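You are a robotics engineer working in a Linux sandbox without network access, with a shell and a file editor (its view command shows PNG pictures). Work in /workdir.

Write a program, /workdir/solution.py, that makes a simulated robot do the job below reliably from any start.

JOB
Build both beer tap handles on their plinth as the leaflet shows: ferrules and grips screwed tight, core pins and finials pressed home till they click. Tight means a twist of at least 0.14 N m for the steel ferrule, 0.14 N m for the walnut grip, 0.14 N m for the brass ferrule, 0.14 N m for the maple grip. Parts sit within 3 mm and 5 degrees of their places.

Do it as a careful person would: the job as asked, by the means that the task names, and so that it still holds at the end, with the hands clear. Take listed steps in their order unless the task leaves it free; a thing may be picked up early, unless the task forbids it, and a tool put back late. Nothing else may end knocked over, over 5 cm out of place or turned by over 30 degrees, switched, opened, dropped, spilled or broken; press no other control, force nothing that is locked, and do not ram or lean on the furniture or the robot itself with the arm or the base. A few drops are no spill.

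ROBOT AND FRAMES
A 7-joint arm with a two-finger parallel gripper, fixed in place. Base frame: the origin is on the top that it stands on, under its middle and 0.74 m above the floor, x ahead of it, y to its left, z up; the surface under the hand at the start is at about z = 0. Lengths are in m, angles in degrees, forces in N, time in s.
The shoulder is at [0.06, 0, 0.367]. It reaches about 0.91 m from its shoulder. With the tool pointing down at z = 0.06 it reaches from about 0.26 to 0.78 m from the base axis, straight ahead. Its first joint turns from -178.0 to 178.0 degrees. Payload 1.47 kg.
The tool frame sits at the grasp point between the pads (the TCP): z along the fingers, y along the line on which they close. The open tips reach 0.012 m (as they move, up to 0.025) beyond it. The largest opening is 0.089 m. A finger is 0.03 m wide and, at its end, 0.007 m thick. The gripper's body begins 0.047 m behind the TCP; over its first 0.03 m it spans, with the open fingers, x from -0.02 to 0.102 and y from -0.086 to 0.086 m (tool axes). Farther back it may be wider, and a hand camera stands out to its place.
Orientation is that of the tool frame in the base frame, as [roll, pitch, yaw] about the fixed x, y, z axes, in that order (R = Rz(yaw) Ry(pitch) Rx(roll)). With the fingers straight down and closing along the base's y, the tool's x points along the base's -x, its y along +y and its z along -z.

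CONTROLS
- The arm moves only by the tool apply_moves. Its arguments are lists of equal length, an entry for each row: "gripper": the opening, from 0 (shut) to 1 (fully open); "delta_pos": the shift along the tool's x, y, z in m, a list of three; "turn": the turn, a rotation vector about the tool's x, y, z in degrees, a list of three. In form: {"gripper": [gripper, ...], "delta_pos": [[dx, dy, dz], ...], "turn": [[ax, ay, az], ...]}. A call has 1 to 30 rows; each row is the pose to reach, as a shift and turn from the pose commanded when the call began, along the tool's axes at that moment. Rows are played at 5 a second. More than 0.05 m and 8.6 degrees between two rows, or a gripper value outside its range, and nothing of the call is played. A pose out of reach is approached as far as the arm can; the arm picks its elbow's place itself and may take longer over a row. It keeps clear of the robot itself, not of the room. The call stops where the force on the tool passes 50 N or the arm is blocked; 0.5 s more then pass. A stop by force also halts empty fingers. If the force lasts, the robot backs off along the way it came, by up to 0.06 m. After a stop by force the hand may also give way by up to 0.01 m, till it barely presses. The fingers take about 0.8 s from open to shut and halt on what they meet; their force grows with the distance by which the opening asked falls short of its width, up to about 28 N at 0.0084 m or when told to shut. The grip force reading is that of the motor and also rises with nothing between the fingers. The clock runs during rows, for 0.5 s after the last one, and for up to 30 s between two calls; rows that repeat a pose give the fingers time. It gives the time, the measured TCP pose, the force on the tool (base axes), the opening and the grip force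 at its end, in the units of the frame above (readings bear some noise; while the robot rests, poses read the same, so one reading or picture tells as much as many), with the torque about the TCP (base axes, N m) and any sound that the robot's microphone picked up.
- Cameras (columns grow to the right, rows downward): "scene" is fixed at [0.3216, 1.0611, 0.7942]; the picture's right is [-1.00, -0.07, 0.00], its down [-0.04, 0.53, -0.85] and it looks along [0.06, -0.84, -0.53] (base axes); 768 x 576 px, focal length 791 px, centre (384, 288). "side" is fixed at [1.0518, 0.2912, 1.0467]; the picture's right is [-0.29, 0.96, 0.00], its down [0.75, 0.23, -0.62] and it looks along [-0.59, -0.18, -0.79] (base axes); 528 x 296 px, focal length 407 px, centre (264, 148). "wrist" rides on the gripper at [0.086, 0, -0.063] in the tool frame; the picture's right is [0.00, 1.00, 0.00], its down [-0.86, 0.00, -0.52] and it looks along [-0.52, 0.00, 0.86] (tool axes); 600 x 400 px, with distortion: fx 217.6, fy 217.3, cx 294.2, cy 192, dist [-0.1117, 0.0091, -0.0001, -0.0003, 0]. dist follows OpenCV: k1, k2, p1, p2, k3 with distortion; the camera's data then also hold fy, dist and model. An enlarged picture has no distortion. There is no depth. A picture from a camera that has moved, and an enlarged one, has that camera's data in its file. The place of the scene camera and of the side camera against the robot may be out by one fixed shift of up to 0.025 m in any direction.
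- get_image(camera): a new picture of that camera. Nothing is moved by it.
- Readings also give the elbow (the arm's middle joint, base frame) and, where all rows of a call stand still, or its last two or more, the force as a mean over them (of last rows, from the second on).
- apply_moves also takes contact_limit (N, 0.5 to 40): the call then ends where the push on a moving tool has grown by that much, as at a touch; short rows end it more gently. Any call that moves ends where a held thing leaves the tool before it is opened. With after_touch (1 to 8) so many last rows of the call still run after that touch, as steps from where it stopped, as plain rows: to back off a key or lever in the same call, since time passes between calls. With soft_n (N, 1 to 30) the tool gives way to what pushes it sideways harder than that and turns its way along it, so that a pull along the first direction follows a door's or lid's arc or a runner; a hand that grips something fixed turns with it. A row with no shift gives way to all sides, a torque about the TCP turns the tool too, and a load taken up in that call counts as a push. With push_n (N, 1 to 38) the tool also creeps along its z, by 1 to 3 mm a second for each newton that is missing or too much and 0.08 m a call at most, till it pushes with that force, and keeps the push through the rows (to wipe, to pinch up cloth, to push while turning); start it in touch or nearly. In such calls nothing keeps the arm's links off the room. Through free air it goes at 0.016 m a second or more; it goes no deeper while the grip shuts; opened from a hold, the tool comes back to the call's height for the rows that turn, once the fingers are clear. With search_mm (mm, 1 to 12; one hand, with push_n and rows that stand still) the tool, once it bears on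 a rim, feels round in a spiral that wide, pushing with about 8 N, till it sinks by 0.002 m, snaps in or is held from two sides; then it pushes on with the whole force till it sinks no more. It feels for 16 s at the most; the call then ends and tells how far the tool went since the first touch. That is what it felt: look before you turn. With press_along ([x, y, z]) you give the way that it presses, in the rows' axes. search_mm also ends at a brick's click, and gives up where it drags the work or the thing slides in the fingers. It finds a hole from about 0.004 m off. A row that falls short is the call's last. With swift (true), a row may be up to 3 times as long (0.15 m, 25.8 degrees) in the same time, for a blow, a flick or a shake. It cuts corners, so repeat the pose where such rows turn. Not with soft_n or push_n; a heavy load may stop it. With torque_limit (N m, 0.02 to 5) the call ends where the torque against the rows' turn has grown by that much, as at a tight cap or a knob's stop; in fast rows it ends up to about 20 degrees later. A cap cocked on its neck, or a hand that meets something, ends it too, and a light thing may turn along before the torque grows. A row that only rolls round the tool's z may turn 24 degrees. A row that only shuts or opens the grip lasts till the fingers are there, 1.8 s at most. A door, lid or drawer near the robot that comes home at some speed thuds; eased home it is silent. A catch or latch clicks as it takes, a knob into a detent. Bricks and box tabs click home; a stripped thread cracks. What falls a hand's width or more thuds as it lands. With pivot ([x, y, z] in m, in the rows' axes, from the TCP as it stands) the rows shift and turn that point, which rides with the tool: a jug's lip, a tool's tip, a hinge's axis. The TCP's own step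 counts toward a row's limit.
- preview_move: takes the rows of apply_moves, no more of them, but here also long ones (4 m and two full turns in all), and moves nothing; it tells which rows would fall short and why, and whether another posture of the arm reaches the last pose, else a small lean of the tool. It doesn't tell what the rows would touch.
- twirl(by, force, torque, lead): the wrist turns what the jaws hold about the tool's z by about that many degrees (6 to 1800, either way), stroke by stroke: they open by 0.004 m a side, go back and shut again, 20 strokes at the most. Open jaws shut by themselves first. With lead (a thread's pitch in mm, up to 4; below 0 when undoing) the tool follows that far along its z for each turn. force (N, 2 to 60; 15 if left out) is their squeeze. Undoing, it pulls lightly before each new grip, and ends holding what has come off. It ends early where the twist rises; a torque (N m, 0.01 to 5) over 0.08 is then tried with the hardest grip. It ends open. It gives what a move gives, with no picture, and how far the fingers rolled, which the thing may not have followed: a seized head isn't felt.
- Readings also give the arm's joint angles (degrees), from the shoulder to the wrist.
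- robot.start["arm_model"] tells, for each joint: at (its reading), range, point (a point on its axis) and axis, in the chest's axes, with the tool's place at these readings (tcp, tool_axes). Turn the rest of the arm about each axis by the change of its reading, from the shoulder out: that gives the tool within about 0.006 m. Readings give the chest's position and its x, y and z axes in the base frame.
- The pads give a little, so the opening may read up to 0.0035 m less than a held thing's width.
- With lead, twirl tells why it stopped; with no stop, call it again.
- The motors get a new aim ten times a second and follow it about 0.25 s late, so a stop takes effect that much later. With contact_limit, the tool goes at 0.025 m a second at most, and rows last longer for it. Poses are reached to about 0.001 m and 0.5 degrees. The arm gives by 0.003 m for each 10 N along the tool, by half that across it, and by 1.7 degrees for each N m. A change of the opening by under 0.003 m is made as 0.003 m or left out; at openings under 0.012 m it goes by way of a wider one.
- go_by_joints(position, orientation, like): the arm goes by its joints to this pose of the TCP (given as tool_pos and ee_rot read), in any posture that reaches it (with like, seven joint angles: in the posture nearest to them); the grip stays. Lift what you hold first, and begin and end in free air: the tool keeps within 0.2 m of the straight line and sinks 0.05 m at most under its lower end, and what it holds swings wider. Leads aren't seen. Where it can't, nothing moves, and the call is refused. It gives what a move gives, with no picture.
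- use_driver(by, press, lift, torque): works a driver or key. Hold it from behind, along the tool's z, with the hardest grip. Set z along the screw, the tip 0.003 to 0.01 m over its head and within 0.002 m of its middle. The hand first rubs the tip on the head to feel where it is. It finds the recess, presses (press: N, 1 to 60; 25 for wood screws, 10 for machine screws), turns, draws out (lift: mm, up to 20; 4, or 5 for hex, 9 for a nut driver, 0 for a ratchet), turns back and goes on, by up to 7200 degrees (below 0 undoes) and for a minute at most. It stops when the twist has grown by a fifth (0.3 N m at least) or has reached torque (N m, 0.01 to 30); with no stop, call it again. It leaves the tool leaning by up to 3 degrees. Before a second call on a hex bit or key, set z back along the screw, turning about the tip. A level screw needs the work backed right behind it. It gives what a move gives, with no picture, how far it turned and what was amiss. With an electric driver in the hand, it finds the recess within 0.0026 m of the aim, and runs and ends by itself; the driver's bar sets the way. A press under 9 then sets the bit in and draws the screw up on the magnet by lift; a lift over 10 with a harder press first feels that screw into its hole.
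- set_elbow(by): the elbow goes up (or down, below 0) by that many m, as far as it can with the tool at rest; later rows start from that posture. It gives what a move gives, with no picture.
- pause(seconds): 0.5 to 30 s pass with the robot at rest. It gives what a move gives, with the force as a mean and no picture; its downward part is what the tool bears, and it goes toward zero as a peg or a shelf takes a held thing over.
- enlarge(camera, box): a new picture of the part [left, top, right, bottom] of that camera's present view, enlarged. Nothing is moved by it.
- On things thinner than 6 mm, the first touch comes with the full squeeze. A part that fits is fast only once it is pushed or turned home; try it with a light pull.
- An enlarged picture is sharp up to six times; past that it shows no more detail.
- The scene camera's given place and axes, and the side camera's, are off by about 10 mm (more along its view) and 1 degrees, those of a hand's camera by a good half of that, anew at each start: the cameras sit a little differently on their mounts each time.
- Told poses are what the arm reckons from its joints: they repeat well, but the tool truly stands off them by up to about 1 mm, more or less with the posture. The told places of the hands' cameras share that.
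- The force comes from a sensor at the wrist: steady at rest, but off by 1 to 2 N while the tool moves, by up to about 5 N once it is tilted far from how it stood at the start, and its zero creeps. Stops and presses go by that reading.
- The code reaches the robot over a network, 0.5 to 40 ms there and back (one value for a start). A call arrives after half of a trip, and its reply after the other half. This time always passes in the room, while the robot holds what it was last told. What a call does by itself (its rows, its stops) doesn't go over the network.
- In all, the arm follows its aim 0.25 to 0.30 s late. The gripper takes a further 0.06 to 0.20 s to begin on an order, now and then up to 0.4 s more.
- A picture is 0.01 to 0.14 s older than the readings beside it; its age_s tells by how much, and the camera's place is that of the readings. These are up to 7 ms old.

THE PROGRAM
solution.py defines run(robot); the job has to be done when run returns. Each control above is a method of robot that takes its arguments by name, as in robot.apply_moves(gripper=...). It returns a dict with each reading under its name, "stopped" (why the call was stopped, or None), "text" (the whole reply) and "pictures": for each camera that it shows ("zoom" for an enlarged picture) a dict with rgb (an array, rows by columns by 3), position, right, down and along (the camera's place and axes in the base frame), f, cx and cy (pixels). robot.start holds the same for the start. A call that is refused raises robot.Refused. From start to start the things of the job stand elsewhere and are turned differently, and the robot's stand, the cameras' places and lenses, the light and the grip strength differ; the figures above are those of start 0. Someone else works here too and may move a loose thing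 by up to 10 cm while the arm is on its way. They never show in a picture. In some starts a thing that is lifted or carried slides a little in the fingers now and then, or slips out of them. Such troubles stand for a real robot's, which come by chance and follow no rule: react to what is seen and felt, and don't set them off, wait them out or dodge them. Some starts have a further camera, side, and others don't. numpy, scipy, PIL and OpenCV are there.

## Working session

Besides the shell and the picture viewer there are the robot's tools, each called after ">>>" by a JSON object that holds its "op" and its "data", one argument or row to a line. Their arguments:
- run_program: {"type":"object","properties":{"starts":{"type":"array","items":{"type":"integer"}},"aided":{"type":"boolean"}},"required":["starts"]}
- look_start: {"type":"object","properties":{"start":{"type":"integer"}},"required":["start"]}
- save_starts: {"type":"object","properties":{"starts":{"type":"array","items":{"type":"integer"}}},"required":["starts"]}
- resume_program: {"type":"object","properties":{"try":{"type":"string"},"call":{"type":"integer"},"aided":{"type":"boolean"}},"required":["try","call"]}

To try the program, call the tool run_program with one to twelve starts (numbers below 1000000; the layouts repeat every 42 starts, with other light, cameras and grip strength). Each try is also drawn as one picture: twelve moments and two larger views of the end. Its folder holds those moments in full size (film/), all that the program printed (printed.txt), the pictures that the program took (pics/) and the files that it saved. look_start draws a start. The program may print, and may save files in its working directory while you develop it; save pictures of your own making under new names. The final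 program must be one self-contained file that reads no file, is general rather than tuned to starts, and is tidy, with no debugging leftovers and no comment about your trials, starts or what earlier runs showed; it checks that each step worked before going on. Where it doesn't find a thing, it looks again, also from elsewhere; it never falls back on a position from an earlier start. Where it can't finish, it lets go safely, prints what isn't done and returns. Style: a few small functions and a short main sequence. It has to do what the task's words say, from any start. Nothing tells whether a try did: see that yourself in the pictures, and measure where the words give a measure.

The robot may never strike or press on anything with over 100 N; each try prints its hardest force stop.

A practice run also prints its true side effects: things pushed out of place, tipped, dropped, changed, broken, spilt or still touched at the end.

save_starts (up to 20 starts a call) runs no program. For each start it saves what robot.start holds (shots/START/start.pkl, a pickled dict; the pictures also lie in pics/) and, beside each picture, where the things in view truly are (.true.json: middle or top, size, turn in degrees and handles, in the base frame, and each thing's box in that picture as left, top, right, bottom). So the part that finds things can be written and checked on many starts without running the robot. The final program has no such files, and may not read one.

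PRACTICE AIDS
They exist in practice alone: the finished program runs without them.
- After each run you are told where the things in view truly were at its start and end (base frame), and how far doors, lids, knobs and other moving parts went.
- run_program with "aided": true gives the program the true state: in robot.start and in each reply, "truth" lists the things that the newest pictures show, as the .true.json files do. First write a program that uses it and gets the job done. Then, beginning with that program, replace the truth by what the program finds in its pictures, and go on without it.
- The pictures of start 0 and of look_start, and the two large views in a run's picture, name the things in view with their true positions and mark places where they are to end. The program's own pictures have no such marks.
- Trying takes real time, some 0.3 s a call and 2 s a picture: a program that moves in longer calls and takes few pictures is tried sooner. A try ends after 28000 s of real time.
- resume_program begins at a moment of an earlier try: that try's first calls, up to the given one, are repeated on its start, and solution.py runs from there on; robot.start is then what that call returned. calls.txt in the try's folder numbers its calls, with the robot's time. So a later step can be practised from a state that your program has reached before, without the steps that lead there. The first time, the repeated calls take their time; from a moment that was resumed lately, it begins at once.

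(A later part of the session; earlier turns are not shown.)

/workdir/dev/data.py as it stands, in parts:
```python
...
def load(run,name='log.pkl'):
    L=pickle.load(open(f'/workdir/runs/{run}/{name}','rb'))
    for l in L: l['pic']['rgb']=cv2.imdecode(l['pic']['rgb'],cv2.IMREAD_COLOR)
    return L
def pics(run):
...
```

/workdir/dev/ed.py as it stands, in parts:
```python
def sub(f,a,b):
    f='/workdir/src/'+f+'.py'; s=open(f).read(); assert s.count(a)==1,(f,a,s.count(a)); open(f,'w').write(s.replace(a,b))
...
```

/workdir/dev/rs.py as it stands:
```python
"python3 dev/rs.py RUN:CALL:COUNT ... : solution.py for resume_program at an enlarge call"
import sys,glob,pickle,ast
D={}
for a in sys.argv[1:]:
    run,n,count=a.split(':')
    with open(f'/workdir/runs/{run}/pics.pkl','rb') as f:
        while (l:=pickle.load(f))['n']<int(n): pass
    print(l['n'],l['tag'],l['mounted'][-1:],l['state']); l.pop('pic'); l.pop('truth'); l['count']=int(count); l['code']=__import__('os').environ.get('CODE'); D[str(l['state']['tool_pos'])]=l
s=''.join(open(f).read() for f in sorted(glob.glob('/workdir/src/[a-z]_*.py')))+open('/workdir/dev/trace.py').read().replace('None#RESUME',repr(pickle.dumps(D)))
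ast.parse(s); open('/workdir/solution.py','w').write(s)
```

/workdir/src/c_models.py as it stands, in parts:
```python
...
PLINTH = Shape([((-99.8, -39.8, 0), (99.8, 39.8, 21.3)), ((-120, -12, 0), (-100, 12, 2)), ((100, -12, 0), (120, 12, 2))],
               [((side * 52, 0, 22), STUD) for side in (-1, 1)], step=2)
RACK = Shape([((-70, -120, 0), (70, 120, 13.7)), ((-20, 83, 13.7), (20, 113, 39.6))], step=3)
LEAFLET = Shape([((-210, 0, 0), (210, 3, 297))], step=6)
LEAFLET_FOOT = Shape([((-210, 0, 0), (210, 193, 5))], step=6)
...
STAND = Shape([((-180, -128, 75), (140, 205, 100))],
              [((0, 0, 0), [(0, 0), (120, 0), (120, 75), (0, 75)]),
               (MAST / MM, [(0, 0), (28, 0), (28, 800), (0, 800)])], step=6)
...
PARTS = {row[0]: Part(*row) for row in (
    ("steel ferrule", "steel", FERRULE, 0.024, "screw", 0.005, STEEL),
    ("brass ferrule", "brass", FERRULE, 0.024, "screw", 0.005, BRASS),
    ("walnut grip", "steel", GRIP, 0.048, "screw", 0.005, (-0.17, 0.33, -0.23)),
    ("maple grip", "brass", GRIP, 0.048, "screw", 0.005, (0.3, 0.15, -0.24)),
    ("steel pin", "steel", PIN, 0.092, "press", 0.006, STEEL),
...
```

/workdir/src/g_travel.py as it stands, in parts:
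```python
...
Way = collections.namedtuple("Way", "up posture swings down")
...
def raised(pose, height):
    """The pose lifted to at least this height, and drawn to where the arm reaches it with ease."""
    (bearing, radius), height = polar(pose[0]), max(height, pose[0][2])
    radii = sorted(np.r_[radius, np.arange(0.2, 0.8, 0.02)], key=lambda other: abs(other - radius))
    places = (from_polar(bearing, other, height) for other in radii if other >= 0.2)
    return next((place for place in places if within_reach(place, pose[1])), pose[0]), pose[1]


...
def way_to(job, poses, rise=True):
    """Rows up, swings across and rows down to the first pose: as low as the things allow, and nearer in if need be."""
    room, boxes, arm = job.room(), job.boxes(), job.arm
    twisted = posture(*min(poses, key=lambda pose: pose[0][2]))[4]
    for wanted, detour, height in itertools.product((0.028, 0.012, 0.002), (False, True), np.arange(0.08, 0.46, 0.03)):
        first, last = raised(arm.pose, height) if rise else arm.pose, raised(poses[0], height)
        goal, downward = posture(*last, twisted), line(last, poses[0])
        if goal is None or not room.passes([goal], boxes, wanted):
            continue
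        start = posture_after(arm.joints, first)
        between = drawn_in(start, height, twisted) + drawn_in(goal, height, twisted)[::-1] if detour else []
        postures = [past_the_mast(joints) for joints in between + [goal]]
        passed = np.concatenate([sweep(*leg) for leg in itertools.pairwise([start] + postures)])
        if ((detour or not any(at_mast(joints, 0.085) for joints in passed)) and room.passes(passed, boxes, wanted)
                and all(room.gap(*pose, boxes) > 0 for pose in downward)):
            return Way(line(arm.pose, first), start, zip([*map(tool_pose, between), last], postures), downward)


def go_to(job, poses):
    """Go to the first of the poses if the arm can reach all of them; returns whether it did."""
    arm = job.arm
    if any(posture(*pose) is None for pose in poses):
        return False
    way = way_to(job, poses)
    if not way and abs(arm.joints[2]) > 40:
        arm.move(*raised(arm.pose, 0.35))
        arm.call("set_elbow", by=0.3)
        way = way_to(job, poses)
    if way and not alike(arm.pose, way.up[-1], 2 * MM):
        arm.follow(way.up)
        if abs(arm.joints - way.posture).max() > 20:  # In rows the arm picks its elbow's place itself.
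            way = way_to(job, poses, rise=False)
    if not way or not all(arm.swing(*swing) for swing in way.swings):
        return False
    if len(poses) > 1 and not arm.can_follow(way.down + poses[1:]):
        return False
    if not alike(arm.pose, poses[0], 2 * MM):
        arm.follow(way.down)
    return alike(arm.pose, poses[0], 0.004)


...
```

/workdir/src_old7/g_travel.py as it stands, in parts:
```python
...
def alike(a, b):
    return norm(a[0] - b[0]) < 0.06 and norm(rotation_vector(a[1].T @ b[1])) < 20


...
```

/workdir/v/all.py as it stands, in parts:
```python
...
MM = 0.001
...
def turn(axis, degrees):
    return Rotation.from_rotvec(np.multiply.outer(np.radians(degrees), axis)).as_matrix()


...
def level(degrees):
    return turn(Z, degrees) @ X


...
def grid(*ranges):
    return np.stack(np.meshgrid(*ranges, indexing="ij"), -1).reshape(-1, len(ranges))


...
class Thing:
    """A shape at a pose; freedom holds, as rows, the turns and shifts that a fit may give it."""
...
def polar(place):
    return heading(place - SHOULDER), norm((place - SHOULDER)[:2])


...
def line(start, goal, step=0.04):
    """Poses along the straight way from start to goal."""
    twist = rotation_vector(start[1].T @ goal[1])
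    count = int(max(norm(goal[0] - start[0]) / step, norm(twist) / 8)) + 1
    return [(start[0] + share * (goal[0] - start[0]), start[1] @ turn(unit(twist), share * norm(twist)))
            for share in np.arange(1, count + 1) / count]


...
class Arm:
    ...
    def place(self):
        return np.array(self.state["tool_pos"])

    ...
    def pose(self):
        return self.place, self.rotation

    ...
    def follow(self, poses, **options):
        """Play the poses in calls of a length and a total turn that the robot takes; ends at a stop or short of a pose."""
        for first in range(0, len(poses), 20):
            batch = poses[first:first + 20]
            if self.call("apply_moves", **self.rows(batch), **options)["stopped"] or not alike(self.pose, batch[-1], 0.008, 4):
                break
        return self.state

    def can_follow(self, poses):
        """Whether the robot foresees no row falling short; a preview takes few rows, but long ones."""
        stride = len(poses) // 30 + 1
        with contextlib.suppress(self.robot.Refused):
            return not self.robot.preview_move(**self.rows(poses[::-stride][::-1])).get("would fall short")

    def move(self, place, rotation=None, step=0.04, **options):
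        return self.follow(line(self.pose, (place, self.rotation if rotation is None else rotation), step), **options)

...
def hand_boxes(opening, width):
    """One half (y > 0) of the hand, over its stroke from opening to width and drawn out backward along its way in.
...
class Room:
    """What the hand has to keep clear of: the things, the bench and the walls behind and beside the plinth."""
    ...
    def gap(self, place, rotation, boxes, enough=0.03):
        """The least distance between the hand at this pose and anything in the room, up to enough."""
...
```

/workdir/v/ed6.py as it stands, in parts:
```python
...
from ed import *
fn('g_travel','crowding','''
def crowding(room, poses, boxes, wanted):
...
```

```bash
cd /workdir && cat dev/trace.py | cut -c1-220; for r in 026_start21 026_start23 026_start30 026_start5 026_start6 028_start12 028_start23 029_start18 030_start11 030_start15 035_start31; do grep -h "meet the robot's body" runs/$r/log.txt | grep -v '^##' | head -3 | cut -c1-330; done; grep -c -i refused runs/035_start34/log.txt; sed -n 725,742p runs/035_start34/calls.txt | cut -c1-150
```

```text
# ---- dev only: log calls and pictures
import pickle, time, os, sys, traceback
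_LOG=open('log.txt','w'); _EV=open('events.txt','w'); _TRUTH={}; _N=[0]; _T0=time.process_time(); _JOB=[None]; _CLK=[0]
_TN={'steel pin':'steel core pin','brass pin':'brass core pin','barrel':'wooden barrel','hop cone':'wooden hop cone'}
np.set_printoptions(precision=4,suppress=True,linewidth=200)
def say(*a): print(*a,file=_LOG,flush=True)
def ev(*a): say('##',*a); print(_N[0],*a,file=_EV,flush=True)
def _stack():
    f,o=sys._getframe(2),[]
    while f:
        if f.f_code.co_name in _NAMES: o.append(f.f_code.co_name)
        f=f.f_back
    return o
_NAMES={'find_plinth','calibrate','survey_views','inspect','still_there','look_in_hand','seen_on_handle','close_on','take','set_down','seat','screw','press','let_go','regrip','look','turned_ball','final_check','drag','to
class Spy:
    def __init__(s,r): s.r=r; s.start=r.start; s.Refused=r.Refused; s.note(r.start); s.last=r.start
    def note(s,r):
        for t in r.get('truth') or []: _TRUTH[t['name']]=t
    def __getattr__(s,c):
        def f(**k):
            _N[0]+=1; st=_stack(); tag='/'.join(x for x in st[::-1] if x!='look' or c!='enlarge')
            try: r=getattr(s.r,c)(**k)
            except s.Refused as e: (say if c=='go_by_joints' else ev)(_N[0],tag,c,'REFUSED',np.round(k.get('like',[])).astype(int).tolist(),str(e)[:150]); raise
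            s.note(r)
            extra=[l for l in r['text'].split('\n') if l.split(':')[0] not in("joints allow a turn about the tool's z of",'stops so far','mean force','clock','tool_pos','ee_rot','force','ft_torque','grip_width','grasp_fo
            extra=' ; '.join(extra).replace('the force on the tool changed by as much as was asked','contact').split('; the commanded')[0][:300]
            if c=='enlarge':
                j=_JOB[0]; pic=r['pictures']['zoom']
                rec=dict(tag=tag,n=_N[0],pic=dict(pic,rgb=cv2.imencode('.png',pic['rgb'])[1]),state={a:b for a,b in s.last.items() if a in('tool_pos','ee_rot','grip_width')},truth=r.get('truth'),mount=j.arm.mount.copy(),
                with open('pics.pkl','ab') as fh: pickle.dump(rec,fh)
                say(_N[0],'enlarge',tag)
            elif c=='preview_move':
                if r.get('would fall short'): say(_N[0],tag,'PREVIEW',r['would fall short'][:200])
            else:
                s.last=r; _CLK[0]=r['clock']
                say(_N[0],tag,c.replace('apply_moves','mv%d'%len(k.get('gripper',[]))),{a:b for a,b in k.items() if a not in('gripper','delta_pos','turn','press_along','position','like','orientation')} or '',np.round(k['
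                if 'passed its limit' in extra or 'blocked' in extra or 'thud' in extra or 'crack' in extra or 'left' in extra or 'leant' in extra or 'search_mm' in k or ('short' in extra and 'look' not in st): ev('  !',
            return r
        return f
def _err(t):
    u=_TRUTH.get(_TN.get(t.name,t.name))
    return f"{t.name} at {np.round(t.place*1000,1)} tilt {angle(t.axis,Z):.0f} sc {t.score:.2f} m {getattr(t,'merit',0):.2f}"+(f" err {np.round((t.place-u['centre'])*1000,1)} tt {u['tilt']}" if u else '')
def _wrap(name,show):
    g=globals()
    if name not in g: return
    f=g[name]
    def w(*a,**k):
        try: r=f(*a,**k)
        except Trouble as e: ev('TROUBLE in',name,e); raise
        s=show(r,*a,**k)
        if s: ev(s)
        return r
    g[name]=w
def _route(r,job,*a):
    if isinstance(r.choice,Hold):
        h=r.choice; p,R=r.poses[1]
        return f'grasp {h.held.name} cost {r.cost:.1f} fits {int(h.fits)} pitch {pitch_of(h.held):.0f} w {h.width*1000:.0f}+{(h.opening-h.width)*1000:.0f} tilt {np.degrees(np.arcsin(R[2,0])):.0f} side {np.degrees(np.arcs
_wrap('inspect',lambda r,job,n,spot:f'inspect {n}: '+_err(r))
_wrap('enter',_route)
_wrap('still_there',lambda r,job,t:None if r else 'NOT still there '+t.name)
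_wrap('close_on',lambda r,job,p,h:None)
_wrap('take_stock',lambda r,job,*a:f'stock taken t={_CLK[0]} missing {[n for n in PARTS if n not in job.things]}')
_wrap('tell_studs',lambda r,job,v:f'studs {job.studs} mount {job.arm.mount}')
_wrap('set_down',lambda r,job:f'set down {job.left_at and list(job.left_at.values())[-1]} tool {job.arm.state["ee_rot"]}')
_wrap('seat',lambda r,job,p:f'seated {p.name} foot {foot_of(job.arm,job.held)*1000:.1f}')
_wrap('turned_ball',lambda r,job,b:f'ball axis {np.round(r.axis,2)} heading {heading(r.axis):.0f} '+_err(r)+f" yaw {_TRUTH.get(r.name,{}).get('yaw')}")
_wrap('screw',lambda r,job,p:f'screwed z {job.arm.place[2]*1000:.1f}')
_wrap('push_down',lambda r,job,p,h:f'pushed foot {foot_of(job.arm,h)*1000:.1f} clicks {job.arm.clicks}'+('' if job.arm.clicks else ' NOT'))
_wrap('press',lambda *a:None)
_wrap('touch_off',lambda r,job,p,y:f'TOUCH OFF (NOT on) {p.name} held now {np.round(job.held.place*1000,1)}')
_wrap('make_room',lambda r,job:f'room made t={_CLK[0]}')
def _pin(r,job,name):
    u=_TRUTH.get(_TN.get(name,name))
    if 'pin' in name and u and u['tilt']>45:
        ax=job.arm.rotation@job.held.axis; return f"MODE lying pin: planned top heading {heading(ax):.0f}"
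_wrap('take',_pin)
_wrap('drag',lambda r,job,t:f'DRAGGED NOT graspable {_err(t)} to {job.left_at[t.name]}')
_wrap('seen_on_handle',lambda r,job,p,lean:'NOT seen on handle' if r is None else f'on handle off {np.round((r.place-on_axis(job,p,p.home))*1000,1)} '+_err(r))
_wrap('straighten',lambda r,job,p:f'MODE straightened {p.name} off {np.round((job.things[p.name].place-on_axis(job,p,p.home))*1000,1)}')
_wrap('mount',lambda r,job,p:f'DONE {p.name} t={_CLK[0]}')
_Job=Job
def Job(robot): _JOB[0]=_Job(robot); return _JOB[0]
_run=run
def run(robot):
    _mode=_MODES.get(str(robot.start['tool_pos']))
    if _mode: ev('MODE',_mode); exec('_'+_mode)
    try: (_resume if _RESUME else _run)(Spy(robot))
    except Exception: ev('CRASH',traceback.format_exc()); print('CRASH')
    import resource; ev('END mem',resource.getrusage(0).ru_maxrss//1000,'cpu',round(time.process_time()-_T0),'t',_CLK[0])

_MODES={}#MODES
def _ball():
    def m(job,part):
        if part.name!='steel finial': return
        rng=np.random.default_rng(1)
        for k in range(14):
            try:
                fits=take(job,part.name)
                sd=setting_down
                if fits:
                    t=rng.choice([35,50,65,65]); globals()['setting_down']=lambda h,w:(0,t,0.019); ev('tilting',t)
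                try: set_down(job)
                finally: globals()['setting_down']=sd
            except Trouble as e: free_hand(job,part)
    globals()['mount']=m
def _drop(*names):
    eh=enter_handle; left=list(names)
    def e(job,part,held,feet):
        if job.held is not None and part.name in left:
            left.remove(part.name); a=job.arm; rng=np.random.default_rng(len(left)+_N[0])
            go_to(job,[raised((a.place+rng.uniform(.1,.7)*(job.studs[part.handle]-a.place)*[1,1,0],a.rotation),.17 if part.shape is not PIN else .23)])
            ev('DROPPING',part.name,a.place); a.grip(a.width+.01); a.grip(0); raise Trouble('dropped on purpose')
        return eh(job,part,held,feet)
    globals()['enter_handle']=e
def _top():
    pd=push_down
    def p(job,part,held):
        if job.held is None: pd(job,part,held)
    globals()['push_down']=p
def _drags():
    def m(job,part):
        a=job.arm
        if part.name=='steel ferrule':
            for tgt in ([20,28,0,149,-72,-49,3],[-20,20,0,130,10,60,-20]):
                q=np.array([-2,-9,-46,154,132,-40,124.]); a.move(*raised(a.pose,.3))
                for w in (np.array([-70,-20,0,150,0,50,0.]),q): ev('MODE swing in',a.swing(tool_pose(w),w),a.joints)
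                w=np.array(tgt,float); w[1]-=25; ev('MODE swing out',tool_pose(w)[0],a.swing(tool_pose(w),w),a.joints)
        if 'pin' in part.name: return
        try:
            t=find(job,part.name); drag(job,t); u=find(job,part.name); ev('DRAG result',part.name,np.round((u.place-t.place)*1000),'tilt',round(angle(u.axis,Z)),'axis',np.round(t.axis,2))
        except Trouble as e: ev('TROUBLE',e)
    globals()['mount']=m

_RESUME=None#RESUME
def _resume(robot):
    robot.start=dict(robot.start,pictures=robot.r.get_image(camera='wrist')['pictures']); l=min(pickle.loads(_RESUME).values(),key=lambda l:norm(np.subtract(l['state']['tool_pos'],robot.start['tool_pos']))); job=Job(robo
    sh={'stand':STAND,'plinth':PLINTH,'steel rack':RACK,'brass rack':RACK,'leaflet':LEAFLET,'leaflet foot':LEAFLET_FOOT}
    job.things={n:Thing(n,sh[n] if n in sh else PARTS[n].shape,*v) for n,v in l['things'].items()}; job.grey,job.studs,job.mounted=l['grey'],l['studs'],l['mounted']
    todo=[p for p in PARTS.values() if p.name not in job.mounted]
    if l['things'].get(todo[0].name) is not None and l['things'][todo[0].name][0][2]>.04 and 'pin' not in todo[0].name: job.mounted.append(todo.pop(0).name)
    if l.get('code'): exec(l['code'],globals(),{'job':job})
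    try:
        for p in todo[:l['count']]: mount(job,p)
    except Trouble as e: print('Stopped',e)
987 seen_on_handle/look PREVIEW row 6, 7, 8, 9 (row 6: the arm would meet the robot's body; short by 0.004 m and 1.0 degrees; another posture of the arm reaches the last pose)
992 seen_on_handle/look PREVIEW row 2, 3, 4, 5, 6 (row 2: the arm would meet the robot's body; short by 0.005 m and 1.0 degrees; another posture of the arm reaches the last pose)
994 seen_on_handle/look PREVIEW row 2, 3 (row 2: the arm would meet the robot's body; short by 0.005 m and 1.0 degrees; another posture of the arm reaches the last pose)
48 survey_views/look PREVIEW row 16, 17, 18, 19, 23, 24, 25 (row 16: the arm would meet the robot's body; short by 0.01 m and 66.0 degrees; no clear posture reaches the last pose from here)
51 survey_views/look PREVIEW row 15, 16, 17, 18, 19 (row 15: the arm would meet the robot's body; short by 0.019 m and 4.0 degrees; no clear posture reaches the last pose from here)
54 survey_views/look PREVIEW row 11, 12, 13, 14, 15, 16, 17, 18, 19 (row 11: the arm would meet the robot's body; short by 0.016 m and 4.0 degrees; no clear posture reaches the last pose from here)
160 take/inspect/look PREVIEW row 11, 12, 13, 14 (row 11: the arm would meet the robot's body; short by 0.016 m and 4.0 degrees; no clear posture reaches the last pose from here)
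163 take/inspect/look PREVIEW row 3, 4, 5, 6, 7, 8 (row 3: the arm would meet the robot's body; short by 0.005 m and 1.0 degrees; no clear posture reaches the last pose from here)
165 take/inspect/look PREVIEW row 3, 4 (row 3: the arm would meet the robot's body; short by 0.005 m and 1.0 degrees; no clear posture reaches the last pose from here; it does with the tool turned by [-7.0, 13.0, 0.0] degrees abou
211 take PREVIEW row 4 (row 4: the arm would meet the robot's body; short by 0.006 m and 0.0 degrees; no clear posture reaches the last pose from here; it does with the tool turned by [-8.0, 26.0, -12.0] degrees about
213 take PREVIEW row 4 (row 4: the arm would meet the robot's body; short by 0.005 m and 0.0 degrees; no clear posture reaches the last pose from here; it does with the tool turned by [18.0, 23.0, -7.0] degrees about 
215 take PREVIEW row 4 (row 4: the arm would meet the robot's body; short by 0.009 m and 0.0 degrees; no clear posture reaches the last pose from here; it does with the tool turned by [-2.0, 30.0, 1.0] degrees about t
868 take/inspect/look PREVIEW row 17, 18 (row 17: the arm would meet the robot's body; short by 0.016 m and 4.0 degrees; no clear posture reaches the last pose from here)
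871 take/inspect/look PREVIEW row 9, 10 (row 9: the arm would meet the robot's body; short by 0.007 m and 2.0 degrees; no clear posture reaches the last pose from here)
874 take/inspect/look PREVIEW row 5, 6 (row 5: the arm would meet the robot's body; short by 0.012 m and 3.0 degrees; no clear posture reaches the last pose from here)
576 seat mv4   t 1297.5 [0.0375, -0.2021, 0.1202] [180.0, -0.1, -95.8] F [-0.3, -0.3, -0.2] Tz -0.01 q [-79, -26, -31, 181, -32, 24, 18] w 0.0356 | out of reach, approached as far as the arm can: row 1 (row 1: the arm would meet the robot's body; short by 0.022 m and 0.0 degrees)
213 set_down PREVIEW row 12 (row 12: the arm would meet the robot's body; short by 0.021 m and 181.0 degrees; another posture of the arm reaches the last pose)
306 set_down PREVIEW row 21 (row 21: the arm would meet the robot's body; short by 0.022 m and 278.0 degrees; another posture of the arm reaches the last pose)
291 set_down PREVIEW row 16, 17, 18, 19, 20 (row 16: the arm would meet the robot's body; short by 0.0 m and 20.0 degrees; another posture of the arm reaches the last pose)
323 take PREVIEW row 4, 5 (row 4: the arm would meet the robot's body; short by 0.035 m and 0.0 degrees; another posture of the arm reaches the last pose)
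325 take PREVIEW row 5 (row 5: the arm would meet the robot's body; short by 0.027 m and 0.0 degrees; no clear posture reaches the last pose from here; it does with the tool turned by [-15.0, -3.0, 0.0] degrees about 
344 set_down PREVIEW row 19 (row 19: the arm would meet the robot's body; short by 0.011 m and 232.0 degrees; another posture of the arm reaches the last pose)
4
725 1499.8 s go_by_joints
726 1499.8 s enlarge
727 1501.7 s go_by_joints
728 1501.7 s enlarge
729 1503.3 s go_by_joints
730 1503.4 s enlarge
731 1523.9 s go_by_joints
732 1524.0 s preview_move
733 1525.8 s apply_moves
734 1526.0 s enlarge
735 1526.8 s apply_moves
736 1530.4 s apply_moves
737 1531.6 s apply_moves
738 1533.0 s apply_moves
739 1533.9 s apply_moves
740 1536.0 s apply_moves
741 1538.4 s apply_moves
742 1540.8 s apply_moves
```

```bash
cd /workdir && cp -r src src_old8 && cat dev/ed.py && cat > v/ed1.py <<'E'
import sys; sys.path.insert(0,'dev')
from ed import *
sub('g_travel','''            return Way(line(arm.pose, first), start,''','''            return Way(first, start,''')
sub('g_travel','''def go_to(job, poses):''','''def climb(job, pose):
    """Rise to the pose by rows; where the arm is folded too tight for that, lean the wrist away from the robot first."""
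    arm, room, boxes = job.arm, job.room(), job.boxes()
    arm.move(*pose)
    outward = level(polar(arm.place)[0])
    for lean, shift in sorted(grid(np.arange(0, 31, 6), (0, 0.015, 0.03)), key=lambda pair: pair @ [1, 500])[1:]:
        if arm.place[2] < pose[0][2] - 0.01:
            eased = arm.place + shift * outward, turn(np.cross(Z, outward), lean) @ arm.rotation
            poses = line(arm.pose, eased) + line(eased, raised(eased, pose[0][2]), 0.02)
            if all(room.gap(*step, boxes) > MM for step in poses) and arm.can_follow(poses):
                arm.follow(poses)


def go_to(job, poses):''')
sub('g_travel','''    if way and not alike(arm.pose, way.up[-1], 2 * MM):
        arm.follow(way.up)
        if abs(arm.joints - way.posture).max() > 20:  # In rows the arm picks its elbow's place itself.
''','''    if way and not alike(arm.pose, way.up, 2 * MM):
        climb(job, way.up)
        if not alike(arm.pose, way.up, 0.01, 4) or abs(arm.joints - way.posture).max() > 20:
''')
E
python3 v/ed1.py && sed -n '/^def climb/,/^def enter(/p' src/g_travel.py && python3 dev/rs.py 035_start34:738:1
```

```text
def sub(f,a,b):
    f='/workdir/src/'+f+'.py'; s=open(f).read(); assert s.count(a)==1,(f,a,s.count(a)); open(f,'w').write(s.replace(a,b))
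def fn(f,name,new):
    "replace a top-level function"
    import re
    f='/workdir/src/'+f+'.py'; s=open(f).read()
    m=re.search(r'^(@[^\n]*\n)?def '+name+r'\(.*?(?=\n\n\n\S|\n\Z)',s,re.S|re.M); assert m,(f,name)
    open(f,'w').write(s[:m.start()]+new.strip('\n')+s[m.end():] if new.strip() else s[:m.start()]+s[m.end()+3:])
def climb(job, pose):
    """Rise to the pose by rows; where the arm is folded too tight for that, lean the wrist away from the robot first."""
    arm, room, boxes = job.arm, job.room(), job.boxes()
    arm.move(*pose)
    outward = level(polar(arm.place)[0])
    for lean, shift in sorted(grid(np.arange(0, 31, 6), (0, 0.015, 0.03)), key=lambda pair: pair @ [1, 500])[1:]:
        if arm.place[2] < pose[0][2] - 0.01:
            eased = arm.place + shift * outward, turn(np.cross(Z, outward), lean) @ arm.rotation
            poses = line(arm.pose, eased) + line(eased, raised(eased, pose[0][2]), 0.02)
            if all(room.gap(*step, boxes) > MM for step in poses) and arm.can_follow(poses):
                arm.follow(poses)


def go_to(job, poses):
    """Go to the first of the poses if the arm can reach all of them; returns whether it did."""
    arm = job.arm
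    if any(posture(*pose) is None for pose in poses):
        return False
    way = way_to(job, poses)
    if not way and abs(arm.joints[2]) > 40:
        arm.move(*raised(arm.pose, 0.35))
        arm.call("set_elbow", by=0.3)
        way = way_to(job, poses)
    if way and not alike(arm.pose, way.up, 2 * MM):
        climb(job, way.up)
        if not alike(arm.pose, way.up, 0.01, 4) or abs(arm.joints - way.posture).max() > 20:
            way = way_to(job, poses, rise=False)
    if not way or not all(arm.swing(*swing) for swing in way.swings):
        return False
    if len(poses) > 1 and not arm.can_follow(way.down + poses[1:]):
        return False
    if not alike(arm.pose, poses[0], 2 * MM):
        arm.follow(way.down)
    return alike(arm.pose, poses[0], 0.004)


def enter(job, routes):
738 take/still_there ['hop cone'] {'tool_pos': [0.2076, 0.0982, 0.0721], 'ee_rot': [-180.0, 15.4, -35.8], 'grip_width': 0.048}
```

>>> {"op": "resume_program", "data": {
  "try": "035_start34",
  "call": 734,
  "aided": true
}}

```text
start 34: the program ran to its end; ended at 1605 s after 109 calls; force stops 0; side effects: none; picture: runs/036_start34/film.png
truly, at the start (base frame, m): red collar middle [0.503, 0.525, 0.006], turned 26.0 degrees; white collar middle [0.202, 0.103, 0.006], turned -43.0 degrees; wooden barrel middle [0.176, 0.462, 0.021], turned 154.0 degrees; black collar middle [0.269, -0.134, 0.015], turned -55.0 degrees; wooden hop cone middle [0.374, 0.119, 0.021], turned -53.0 degrees; steel ferrule middle [0.379, 0.283, 0.013], turned 21.0 degrees; walnut grip middle [0.213, 0.172, 0.016], turned 161.0 degrees; steel core pin middle [0.423, 0.394, 0.063], turned 91.0 degrees; steel finial middle [0.337, 0.497, 0.015], turned -9.0 degrees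; brass ferrule middle [0.159, 0.284, 0.013], turned 88.0 degrees; maple grip middle [0.39, 0.19, 0.016], turned -77.0 degrees; brass core pin middle [0.36, -0.029, 0.063], turned 105.0 degrees; brass finial middle [0.317, -0.095, 0.03], turned -136.0 degrees; barrel handle rack middle [0.325, 0.393, 0.02], turned -89.0 degrees
truly, at the end (base frame, m): red collar middle [0.307, 0.232, 0.116], turned 31.0 degrees; white collar middle [0.306, 0.231, 0.17], turned 40.0 degrees; wooden barrel middle [0.307, 0.232, 0.143], turned -175.0 degrees; black collar middle [0.379, -0.119, 0.006], turned 125.0 degrees; wooden hop cone middle [0.412, 0.254, 0.02], turned 42.0 degrees; steel ferrule middle [0.307, 0.232, 0.043], turned 163.0 degrees; walnut grip middle [0.307, 0.232, 0.079], turned -97.0 degrees; steel core pin middle [0.306, 0.232, 0.143], turned 86.0 degrees; steel finial middle [0.337, 0.497, 0.015], turned -9.0 degrees; brass ferrule middle [0.307, 0.128, 0.043], turned -66.0 degrees; maple grip middle [0.524, -0.049, 0.016], turned -145.0 degrees; brass core pin middle [0.368, 0.129, 0.005], turned 160.0 degrees; brass finial middle [0.317, -0.095, 0.03], turned -136.0 degrees; tap handle leaflet middle [0.573, 0.222, 0.133], turned -91.0 degrees; barrel handle rack middle [0.325, 0.393, 0.02], turned -89.0 degrees
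white collar: no way to get the hand there; trying again
```

```bash
cd /workdir; cat runs/036_start34/events.txt | cut -c1-200 | head -40; sed -n 1,70p runs/036_start34/log.txt | cut -c1-250 | grep -v '^##'
```

```text
47 inspect white collar: white collar at [200.7 102.5   3.7] tilt 0 sc 0.83 m 0.81 err [-1.3 -0.5 -2.3] tt 0
47 stock taken t=1493.8 missing []
50 grasp white collar cost 2.9 fits 1 pitch -15 w 32+8 tilt -15 side 0 roll -72 in hand [ 5.  0. 25.]
55   ! take apply_moves  out of reach, approached as far as the arm can: row 6 (row 6: the arm would meet the robot's body; short by 0.018 m and 0.0 degrees)
56   ! seat apply_moves  out of reach, approached as far as the arm can: row 1 (row 1: the arm would meet the robot's body; short by 0.035 m and 0.0 degrees)
57   ! seat apply_moves  out of reach, approached as far as the arm can: row 1 (row 1: the arm would meet the robot's body; short by 0.035 m and 0.0 degrees)
58   ! seat apply_moves  out of reach, approached as far as the arm can: row 1 (row 1: the arm would meet the robot's body; short by 0.035 m and 0.0 degrees)
59   ! seat apply_moves  out of reach, approached as far as the arm can: row 1 (row 1: the arm would meet the robot's body; short by 0.035 m and 0.0 degrees)
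60   ! seat apply_moves  out of reach, approached as far as the arm can: row 1 (row 1: the arm would meet the robot's body; short by 0.035 m and 0.0 degrees)
61   ! seat apply_moves  out of reach, approached as far as the arm can: row 1 (row 1: the arm would meet the robot's body; short by 0.035 m and 0.0 degrees)
62   ! seat apply_moves  out of reach, approached as far as the arm can: row 1 (row 1: the arm would meet the robot's body; short by 0.035 m and 0.0 degrees)
63   ! seat apply_moves  out of reach, approached as far as the arm can: row 1 (row 1: the arm would meet the robot's body; short by 0.035 m and 0.0 degrees)
64   ! seat apply_moves  out of reach, approached as far as the arm can: row 1 (row 1: the arm would meet the robot's body; short by 0.035 m and 0.0 degrees)
65   ! seat apply_moves  out of reach, approached as far as the arm can: row 1 (row 1: the arm would meet the robot's body; short by 0.035 m and 0.0 degrees)
66   ! seat apply_moves  out of reach, approached as far as the arm can: row 1 (row 1: the arm would meet the robot's body; short by 0.035 m and 0.0 degrees)
66 TROUBLE in enter no way to get the hand there
66 TROUBLE in seat no way to get the hand there
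73 set down [0.1263 0.2998 0.0055] tool [-179.8, 12.8, 78.0]
79 NOT seen on handle
85 inspect white collar: white collar at [125.5 301.3   6.4] tilt 0 sc 0.79 m 0.79 err [-1.5  0.3  0.4] tt 0
88 grasp white collar cost 0.6 fits 1 pitch 0 w 32+16 tilt 0 side 0 roll -6 in hand [ 0.  0. 23.]
100 seated white collar foot 164.7
108 on handle off [-1.4 -0.6 -0.4] white collar at [304.2 230.9 169.6] tilt 0 sc 0.79 m 0.79 err [-1.8 -0.1 -0.4] tt 0
108 DONE white collar t=1605.0
108 END mem 286 cpu 56 t 1605.0
1 take/survey_views/look mv4   t 1439.4 [0.2262, 0.1103, 0.2] [-179.8, 15.0, -35.8] F [0.6, 0.5, 0.7] Tz 0.02 q [4, -42, 19, 172, 29, 61, 37] w 0.0474 | 
2 take/survey_views/look go_by_joints  [61, -41, 0, 152, 0, 50, 0] t 1441.5 [0.2287, 0.3054, 0.3629] [-180.0, -18.9, 61.2] F [0.8, 0.6, 0.9] Tz 0.01 q [60, -40, 1, 152, 1, 50, -1] w 0.0474 | 
3 enlarge take/survey_views
4 take/survey_views/look go_by_joints  [95, -1, 0, 108, 0, 72, 0] t 1443.4 [0.0215, 0.4767, 0.3863] [-179.8, -0.7, 94.6] F [0.8, 0.5, 0.8] Tz -0.01 q [89, -1, 5, 108, 0, 72, 0] w 0.0474 | 
5 enlarge take/survey_views
6 take/survey_views/look go_by_joints  [75, 13, 0, 89, 0, 82, 0] t 1444.9 [0.1929, 0.5095, 0.3939] [-179.9, 4.2, 75.4] F [1.0, 0.6, 0.9] Tz -0.01 q [77, 13, -2, 89, 0, 82, 0] w 0.0474 | 
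7 enlarge take/survey_views
8 take/survey_views/look go_by_joints  [68, 3, 0, 107, 0, 61, 0] t 1446.2 [0.2566, 0.4902, 0.3751] [-179.8, -8.4, 68.2] F [0.8, 0.7, 1.2] Tz 0.01 q [73, 3, -5, 107, 1, 61, 0] w 0.0474 | 
9 enlarge take/survey_views
10 take/survey_views/look go_by_joints  [37, -1, 0, 113, 0, 57, 0] t 1448.6 [0.4687, 0.3143, 0.3729] [-179.9, -10.5, 37.7] F [0.8, 0.5, 0.9] Tz -0.01 q [55, -1, -17, 113, 0, 57, 0] w 0.0474 | 
11 enlarge take/survey_views
12 take/survey_views/look go_by_joints  [50, -40, 0, 155, 0, 40, 0] t 1451.1 [0.2942, 0.2825, 0.357] [179.9, -24.8, 50.3] F [0.8, 0.8, 1.0] Tz 0.0 q [50, -40, 1, 155, 1, 40, 0] w 0.0474 | 
13 enlarge take/survey_views
14 take/survey_views/look go_by_joints  [49, -25, 0, 132, 0, 71, 0] t 1452.6 [0.2937, 0.2715, 0.3843] [-179.9, -2.2, 49.2] F [0.9, 0.7, 0.8] Tz 0.0 q [48, -25, 1, 132, 0, 71, 0] w 0.0474 | 
15 enlarge take/survey_views
16 take/survey_views/look go_by_joints  [4, -43, 0, 142, 0, 83, 0] t 1454.4 [0.3162, 0.0175, 0.3905] [179.9, 2.3, 4.0] F [0.9, 0.7, 0.9] Tz 0.0 q [4, -43, 0, 142, 0, 83, 0] w 0.0474 | 
17 enlarge take/survey_views
18 take/survey_views/look go_by_joints  [21, -9, 0, 115, 0, 78, 0] t 1456.8 [0.4496, 0.1469, 0.3927] [179.9, 3.9, 20.7] F [0.9, 0.5, 0.9] Tz -0.01 q [20, -9, 0, 115, 0, 78, 0] w 0.0474 | 
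19 enlarge take/survey_views
20 take/survey_views/look go_by_joints  [5, -29, 0, 136, 0, 70, 0] t 1459.0 [0.4021, 0.0296, 0.3823] [-179.8, -3.3, 4.8] F [0.7, 0.9, 0.9] Tz -0.01 q [5, -29, 0, 136, 0, 70, 0] w 0.0474 | 
21 enlarge take/survey_views
22 take/survey_views/look go_by_joints  [-39, -34, 0, 140, 0, 69, 0] t 1460.8 [0.3146, -0.2062, 0.3797] [-179.6, -5.0, -38.9] F [0.9, 0.5, 0.8] Tz -0.01 q [-39, -34, 0, 140, 0, 69, 0] w 0.0474 | 
23 enlarge take/survey_views
24 take/survey_views/look go_by_joints  [-17, -6, 0, 112, 0, 79, 0] t 1462.2 [0.4668, -0.1261, 0.3949] [180.0, 5.0, -17.4] F [0.9, 0.5, 0.9] Tz 0.01 q [-18, -6, 0, 112, 0, 80, 0] w 0.0474 | 
25 enlarge take/survey_views
26 take/survey_views/look go_by_joints  [-18, -41, 0, 139, 0, 86, 0] t 1464.7 [0.3008, -0.0793, 0.395] [-180.0, 5.0, -17.9] F [1.0, 0.5, 0.9] Tz 0.0 q [-18, -41, 0, 140, 0, 86, 0] w 0.0474 | 
27 enlarge take/survey_views
28 take/survey_views/look go_by_joints  [15, -41, 0, 139, 0, 86, 0] t 1466.2 [0.305, 0.0652, 0.3947] [179.9, 5.1, 14.9] F [1.0, 0.3, 0.7] Tz 0.0 q [14, -40, 0, 139, 0, 86, 0] w 0.0474 | 
29 enlarge take/survey_views
30 take/survey_views/look mv1   t 1467.3 [0.3049, 0.0652, 0.4096] [-180.0, 5.1, 14.7] F [0.9, 0.4, 0.8] Tz -0.01 q [14, -40, 0, 137, 0, 88, 0] w 0.0474 | 
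31 take/survey_views/look go_by_joints  [-47, -40, 0, 137, 0, 88, 0] t 1469.3 [0.2328, -0.186, 0.4096] [-179.7, 5.1, -46.9] F [0.9, 0.5, 0.9] Tz 0.01 q [-47, -40, 0, 137, 0, 88, 0] w 0.0474 | 
32 take/survey_views/look mv1   t 1470.1 [0.2345, -0.1843, 0.3955] [179.5, 4.9, -46.9] F [0.9, 0.4, 1.0] Tz 0.0 q [-47, -41, 0, 139, 0, 86, 0] w 0.0474 | 
33 enlarge take/survey_views
34 take/survey_views/look mv1   t 1471.3 [0.2342, -0.1844, 0.4094] [179.5, 4.9, -46.9] F [0.9, 0.4, 1.1] Tz -0.01 q [-47, -40, 0, 137, 0, 88, 0] w 0.0474 | 
35 take/survey_views/look go_by_joints  [13, -40, 0, 137, 0, 88, 0] t 1473.2 [0.3069, 0.0586, 0.4094] [-180.0, 5.2, 13.1] F [0.8, 0.2, 0.7] Tz -0.02 q [13, -40, 0, 137, 0, 89, 0] w 0.0474 | 
36 take/survey_views/look mv1   t 1474.0 [0.308, 0.0566, 0.3953] [-179.9, 4.7, 13.1] F [0.8, 0.2, 1.0] Tz 0.0 q [12, -41, 0, 140, 0, 86, 0] w 0.0474 | 
37 enlarge take/survey_views
38 take/survey_views/look go_by_joints  [22, -41, 0, 139, 0, 86, 0] t 1475.1 [0.2953, 0.0939, 0.3952] [180.0, 5.0, 21.7] F [0.9, 0.4, 1.0] Tz -0.02 q [21, -41, 1, 140, 0, 86, 0] w 0.0474 | 
39 enlarge take/survey_views
40 take/survey_views/look go_by_joints  [15, -41, 0, 139, 0, 86, 0] t 1476.1 [0.3048, 0.0679, 0.395] [-179.9, 5.1, 15.7] F [0.9, 0.8, 1.1] Tz -0.01 q [15, -40, 0, 139, 0, 86, 0] w 0.0474 | 
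41 enlarge take/survey_views
42 take/inspect/look go_by_joints  [8, -40, 0, 151, 0, 74, 0] t 1489.9 [0.3111, 0.0367, 0.3242] [-179.8, 5.1, 8.1] F [1.1, 0.4, 1.1] Tz 0.01 q [8, -40, 0, 151, 0, 74, 0] w 0.0474 | 
43 enlarge take/inspect
44 take/inspect/look go_by_joints  [78, -40, 0, 151, 0, 74, 0] t 1492.2 [0.1141, 0.248, 0.3249] [-179.9, 4.9, 77.6] F [1.0, 0.4, 0.9] Tz -0.01 q [76, -40, 2, 151, 1, 74, -1] w 0.0474 | 
45 enlarge take/inspect
46 take/inspect/look go_by_joints  [48, -40, 0, 151, 0, 74, 0] t 1493.8 [0.2307, 0.1882, 0.3246] [-180.0, 5.0, 48.1] F [0.9, 0.6, 0.9] Tz -0.01 q [47, -40, 0, 151, 0, 74, 0] w 0.0474 | 
47 enlarge take/inspect
48 take go_by_joints  [20, -40, 0, 172, 15, 57, 46] t 1513.7 [0.2298, 0.106, 0.2004] [-180.0, 14.9, -36.3] F [0.7, 0.2, 1.1] Tz 0.02 q [19, -40, 0, 172, 15, 57, 47] w 0.0474 | 
50 take mv4   t 1515.5 [0.2111, 0.0947, 0.0731] [179.9, 15.3, -35.8] F [0.4, 0.2, 0.9] Tz 0.01 q [20, -2, 11, 176, 50, 19, 18] w 0.0474 | 
51 enlarge take/still_there
52 take/close_on mv1   t 1516.8 [0.2115, 0.0947, 0.073] [-180.0, 15.2, -35.8] F [0.6, 0.2, 1.1] Tz 0.01 q [20, -2, 11, 176, 50, 19, 18] w 0.039 | 
53 take/close_on mv15 {'contact_limit': 4}  t 1520.4 [0.2023, 0.1016, 0.0293] [-180.0, 15.2, -35.9] F [0.6, 0.4, 1.2] Tz 0.01 q [20, 17, 18, 167, 85, 9, -12] w 0.039 | 
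54 take/close_on mv1   t 1521.6 [0.2022, 0.1016, 0.0293] [-180.0, 15.2, -35.8] F [0.6, 0.2, 1.7] Tz 0.01 q [20, 17, 18, 167, 85, 9, -12] w 0.0317 | 
55 take mv6   t 1523.7 [0.2068, 0.0962, 0.085] [-179.9, 14.8, -35.8] F [0.6, 0.4, 1.0] Tz 0.02 q [7, -9, 26, 178, 49, 24, 20] w 0.0317 | out of reach, approached as far as the arm can: row 6 (row 6: the arm would meet the robot's body; short by 0.018
56 seat mv5   t 1524.6 [0.207, 0.0965, 0.085] [-179.8, 14.8, -35.8] F [0.7, 0.4, 1.0] Tz 0.02 q [7, -9, 26, 178, 49, 24, 20] w 0.0317 | out of reach, approached as far as the arm can: row 1 (row 1: the arm would meet the robot's body; short by 0.035 
57 seat mv5   t 1527.0 [0.207, 0.0965, 0.085] [-179.8, 14.8, -35.8] F [0.7, 0.4, 0.8] Tz 0.02 q [7, -9, 26, 178, 49, 24, 20] w 0.0317 | out of reach, approached as far as the arm can: row 1 (row 1: the arm would meet the robot's body; short by 0.035 
58 seat mv5   t 1529.4 [0.207, 0.0965, 0.085] [-179.8, 14.8, -35.8] F [0.6, 0.5, 0.9] Tz 0.03 q [7, -9, 26, 178, 49, 24, 20] w 0.0317 | out of reach, approached as far as the arm can: row 1 (row 1: the arm would meet the robot's body; short by 0.035 
59 seat mv5   t 1531.5 [0.207, 0.0965, 0.085] [-179.8, 14.8, -35.8] F [0.7, 0.6, 0.9] Tz 0.02 q [7, -9, 26, 178, 49, 24, 20] w 0.0317 | out of reach, approached as far as the arm can: row 1 (row 1: the arm would meet the robot's body; short by 0.035 
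60 seat mv5   t 1534.0 [0.207, 0.0965, 0.085] [-179.8, 14.8, -35.8] F [0.5, 0.3, 0.8] Tz 0.01 q [7, -9, 26, 178, 49, 24, 20] w 0.0317 | out of reach, approached as far as the arm can: row 1 (row 1: the arm would meet the robot's body; short by 0.035 
61 seat mv5   t 1536.4 [0.207, 0.0965, 0.085] [-179.8, 14.8, -35.8] F [0.7, 0.4, 1.0] Tz 0.02 q [7, -9, 26, 178, 49, 24, 20] w 0.0317 | out of reach, approached as far as the arm can: row 1 (row 1: the arm would meet the robot's body; short by 0.035 
```

```bash
cd /workdir && cat dev/lay.py | head -40; grep -n "STAND\b\|MAST" src/c_models.py; cat > v/c1.py <<'E'
import sys; sys.path.insert(0,'dev')
from lib import *
import pickle
with open('runs/036_start34/pics.pkl','rb') as f:
    while (l:=pickle.load(f))['n']<51: pass
sh={'stand':STAND,'plinth':PLINTH,'steel rack':RACK,'brass rack':RACK,'leaflet':LEAFLET,'leaflet foot':LEAFLET_FOOT}
things={n:Thing(n,sh[n] if n in sh else PARTS[n].shape,*v) for n,v in l['things'].items()}
room=Room(list(things.values()))
pose=(np.array([0.207, 0.0965, 0.085]),Rotation.from_euler('xyz',[-179.8, 14.8, -35.8],degrees=True).as_matrix())
boxes=hand_boxes(.0317,.0317)
print(room.gap(*pose,boxes),{n:round(Room([t]).gap(*pose,boxes),3) for n,t in things.items()})
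outward=level(polar(pose[0])[0])
for lean, shift in sorted(grid(np.arange(0, 31, 6), (0, 0.015, 0.03)), key=lambda pair: pair @ [1, 500])[1:]:
    eased = pose[0] + shift * outward, turn(np.cross(Z, outward), lean) @ pose[1]
    poses = line(pose, eased) + line(eased, raised(eased, .23), 0.02)
    print(lean,shift,[round(room.gap(*s,boxes)*1000) for s in poses])
E
python3 v/c1.py; sed -n 70,90p runs/036_start34/log.txt | cut -c1-250 | grep -v '^##'
```

```text
from lib import *
from truth import T
def layout(i,spin=0):
    t=T(i); A,B=(np.array(t[k]['centre'])*[1,1,0] for k in ('steel core pin','brass core pin')); d=unit(B-A); n=np.cross(Z,d)
    if n@((A+B)/2-SHOULDER)<0: d,n=-d,-n
    c=(A+B)/2-.098*n; R=np.column_stack([d,n,Z])
    th={'stand':(np.zeros(3),np.eye(3)),'plinth':(c,R),'steel rack':(A-.098*n,R),'brass rack':(B-.098*n,R),'leaflet':(c+.18*n+.005*Z,R@turn(X,-30)),'leaflet foot':(c+.18*n,R)}
    for k in PARTS:
        u=t.get(tn(k))
        if u: th[k]=(np.array(u['centre']),turn(Z,u['yaw']+spin)@turn(Y,u['tilt']))
    job=FakeJob(th); job.chance=np.random.default_rng(0); job.missed=[]; job.mounted=[]
    job.studs={'steel':c+.052*unit(A-B),'brass':c-.052*unit(A-B)}
    return job
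class FakeArm:
    def __init__(s,q,w=OPEN): s.joints=np.array(q,float); s.pose=tool_pose(s.joints); s.place,s.rotation=s.pose; s.opening=s.width=w
24:MAST, MAST_SIDE = np.array([-0.09, 0.19, 0.1]), 80
25:STAND = Shape([((-180, -128, 75), (140, 205, 100))],
27:               (MAST / MM, [(0, 0), (28, 0), (28, 800), (0, 800)])], step=6)
0.006249983705746027 {'stand': np.float64(0.029), 'plinth': 0.03, 'steel rack': 0.03, 'brass rack': 0.03, 'leaflet': 0.03, 'leaflet foot': 0.03, 'blue collar': 0.03, 'brass finial': 0.03, 'steel finial': 0.03, 'steel ferrule': 0.03, 'brass ferrule': 0.03, 'walnut grip': 0.03, 'maple grip': np.float64(0.025), 'steel pin': 0.03, 'brass pin': np.float64(0.019), 'red collar': 0.03, 'black collar': np.float64(0.019), 'barrel': 0.03, 'hop cone': np.float64(0.006)}
6.0 0.0 [-1, 0, 6, 6, 18, 22, 30, 30, 30]
0.0 0.015 [-3, -1, 3, 9, 18, 23, 30, 30, 30]
12.0 0.0 [-1, -3, -3, -2, -1, 10, 18, 25, 30, 30]
6.0 0.015 [-3, -3, -3, 1, 14, 19, 30, 30, 30]
0.0 0.03 [-3, -3, -3, 9, 13, 20, 28, 30, 30]
18.0 0.0 [-1, -3, -6, -3, -3, -3, 2, 14, 20, 30, 30]
12.0 0.015 [-3, -6, -3, -3, -3, 10, 16, 24, 30, 30]
6.0 0.03 [-3, -3, -3, 2, 10, 16, 27, 30, 30]
24.0 0.0 [-1, -3, -6, -6, -4, -3, -3, -3, 11, 17, 26, 30]
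18.0 0.015 [-3, -6, -6, -3, -3, -3, 4, 13, 19, 30, 30]
12.0 0.03 [-3, -4, -4, -3, -3, 7, 13, 23, 30, 30]
30.0 0.0 [-2, -6, -6, -6, -6, -3, -3, -3, 4, 14, 21, 30]
24.0 0.015 [-3, -6, -6, -6, -4, -3, -3, -2, 9, 16, 26, 30]
18.0 0.03 [-3, -5, -5, -4, -4, -3, 4, 10, 18, 30, 30]
30.0 0.015 [-3, -6, -6, -6, -4, -4, -4, -3, 6, 13, 21, 30]
24.0 0.03 [-3, -6, -6, -6, -4, -4, -4, 0, 7, 14, 26, 30]
30.0 0.03 [-3, -6, -6, -6, -4, -4, -4, -4, 3, 12, 20, 30]
62 seat mv5   t 1538.4 [0.207, 0.0965, 0.085] [-179.8, 14.8, -35.8] F [0.5, 0.4, 0.7] Tz 0.02 q [7, -9, 26, 178, 49, 24, 20] w 0.0317 | out of reach, approached as far as the arm can: row 1 (row 1: the arm would meet the robot's body; short by 0.035 
63 seat mv5   t 1540.9 [0.207, 0.0965, 0.085] [-179.8, 14.8, -35.8] F [0.6, 0.3, 1.0] Tz 0.01 q [7, -9, 26, 178, 49, 24, 20] w 0.0317 | out of reach, approached as far as the arm can: row 1 (row 1: the arm would meet the robot's body; short by 0.035 
64 seat mv5   t 1543.3 [0.207, 0.0965, 0.085] [-179.8, 14.8, -35.8] F [0.7, 0.3, 1.0] Tz 0.01 q [7, -9, 26, 178, 49, 24, 20] w 0.0317 | out of reach, approached as far as the arm can: row 1 (row 1: the arm would meet the robot's body; short by 0.035 
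65 seat mv5   t 1545.7 [0.207, 0.0965, 0.085] [-179.8, 14.8, -35.8] F [0.7, 0.3, 1.0] Tz 0.01 q [7, -9, 26, 178, 49, 24, 20] w 0.0317 | out of reach, approached as far as the arm can: row 1 (row 1: the arm would meet the robot's body; short by 0.035 
66 seat mv5   t 1547.9 [0.207, 0.0965, 0.085] [-179.8, 14.8, -35.8] F [0.4, 0.4, 0.9] Tz 0.01 q [7, -9, 26, 178, 49, 24, 20] w 0.0317 | out of reach, approached as far as the arm can: row 1 (row 1: the arm would meet the robot's body; short by 0.035 
67 set_down mv3   t 1550.9 [0.2274, 0.1108, 0.2004] [-179.8, 14.7, -35.8] F [0.8, 0.2, 1.0] Tz 0.02 q [0, -43, 24, 171, 32, 63, 34] w 0.0317 | 
68 set_down go_by_joints  [78, -9, 0, 148, 0, 54, 0] t 1553.1 [0.1262, 0.3009, 0.2] [179.9, 12.3, 77.5] F [0.8, 0.1, 1.1] Tz -0.03 q [75, -10, 2, 148, 0, 53, 0] w 0.0317 | 
70 set_down mv4   t 1554.5 [0.125, 0.2998, 0.0669] [-179.8, 12.9, 77.5] F [0.7, 0.2, 1.0] Tz -0.03 q [74, 15, 3, 150, -2, 28, 1] w 0.0317 | 
71 set_down mv18 {'contact_limit': 3}  t 1558.7 [0.1265, 0.3005, 0.0312] [-179.8, 12.9, 77.5] F [0.7, 0.3, 1.2] Tz -0.02 q [74, 23, 3, 149, -3, 21, 2] w 0.0317 | 
72 set_down/let_go mv1   t 1559.9 [0.1265, 0.3005, 0.0312] [-179.8, 12.9, 78.0] F [0.7, 0.4, 1.1] Tz -0.02 q [74, 23, 3, 149, -3, 21, 2] w 0.0477 | 
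73 set_down/let_go mv4   t 1561.3 [0.1264, 0.3009, 0.0914] [-179.8, 12.8, 78.0] F [0.9, 0.5, 1.2] Tz -0.03 q [73, 10, 4, 151, -1, 32, 1] w 0.0477 | 
74 seen_on_handle/look go_by_joints  [72, -41, 0, 147, 0, 74, 0] t 1563.2 [0.1447, 0.2621, 0.3565] [-179.8, -0.4, 72.3] F [0.8, 0.6, 0.9] Tz -0.01 q [71, -41, 1, 147, 1, 74, -1] w 0.0477 | 
```

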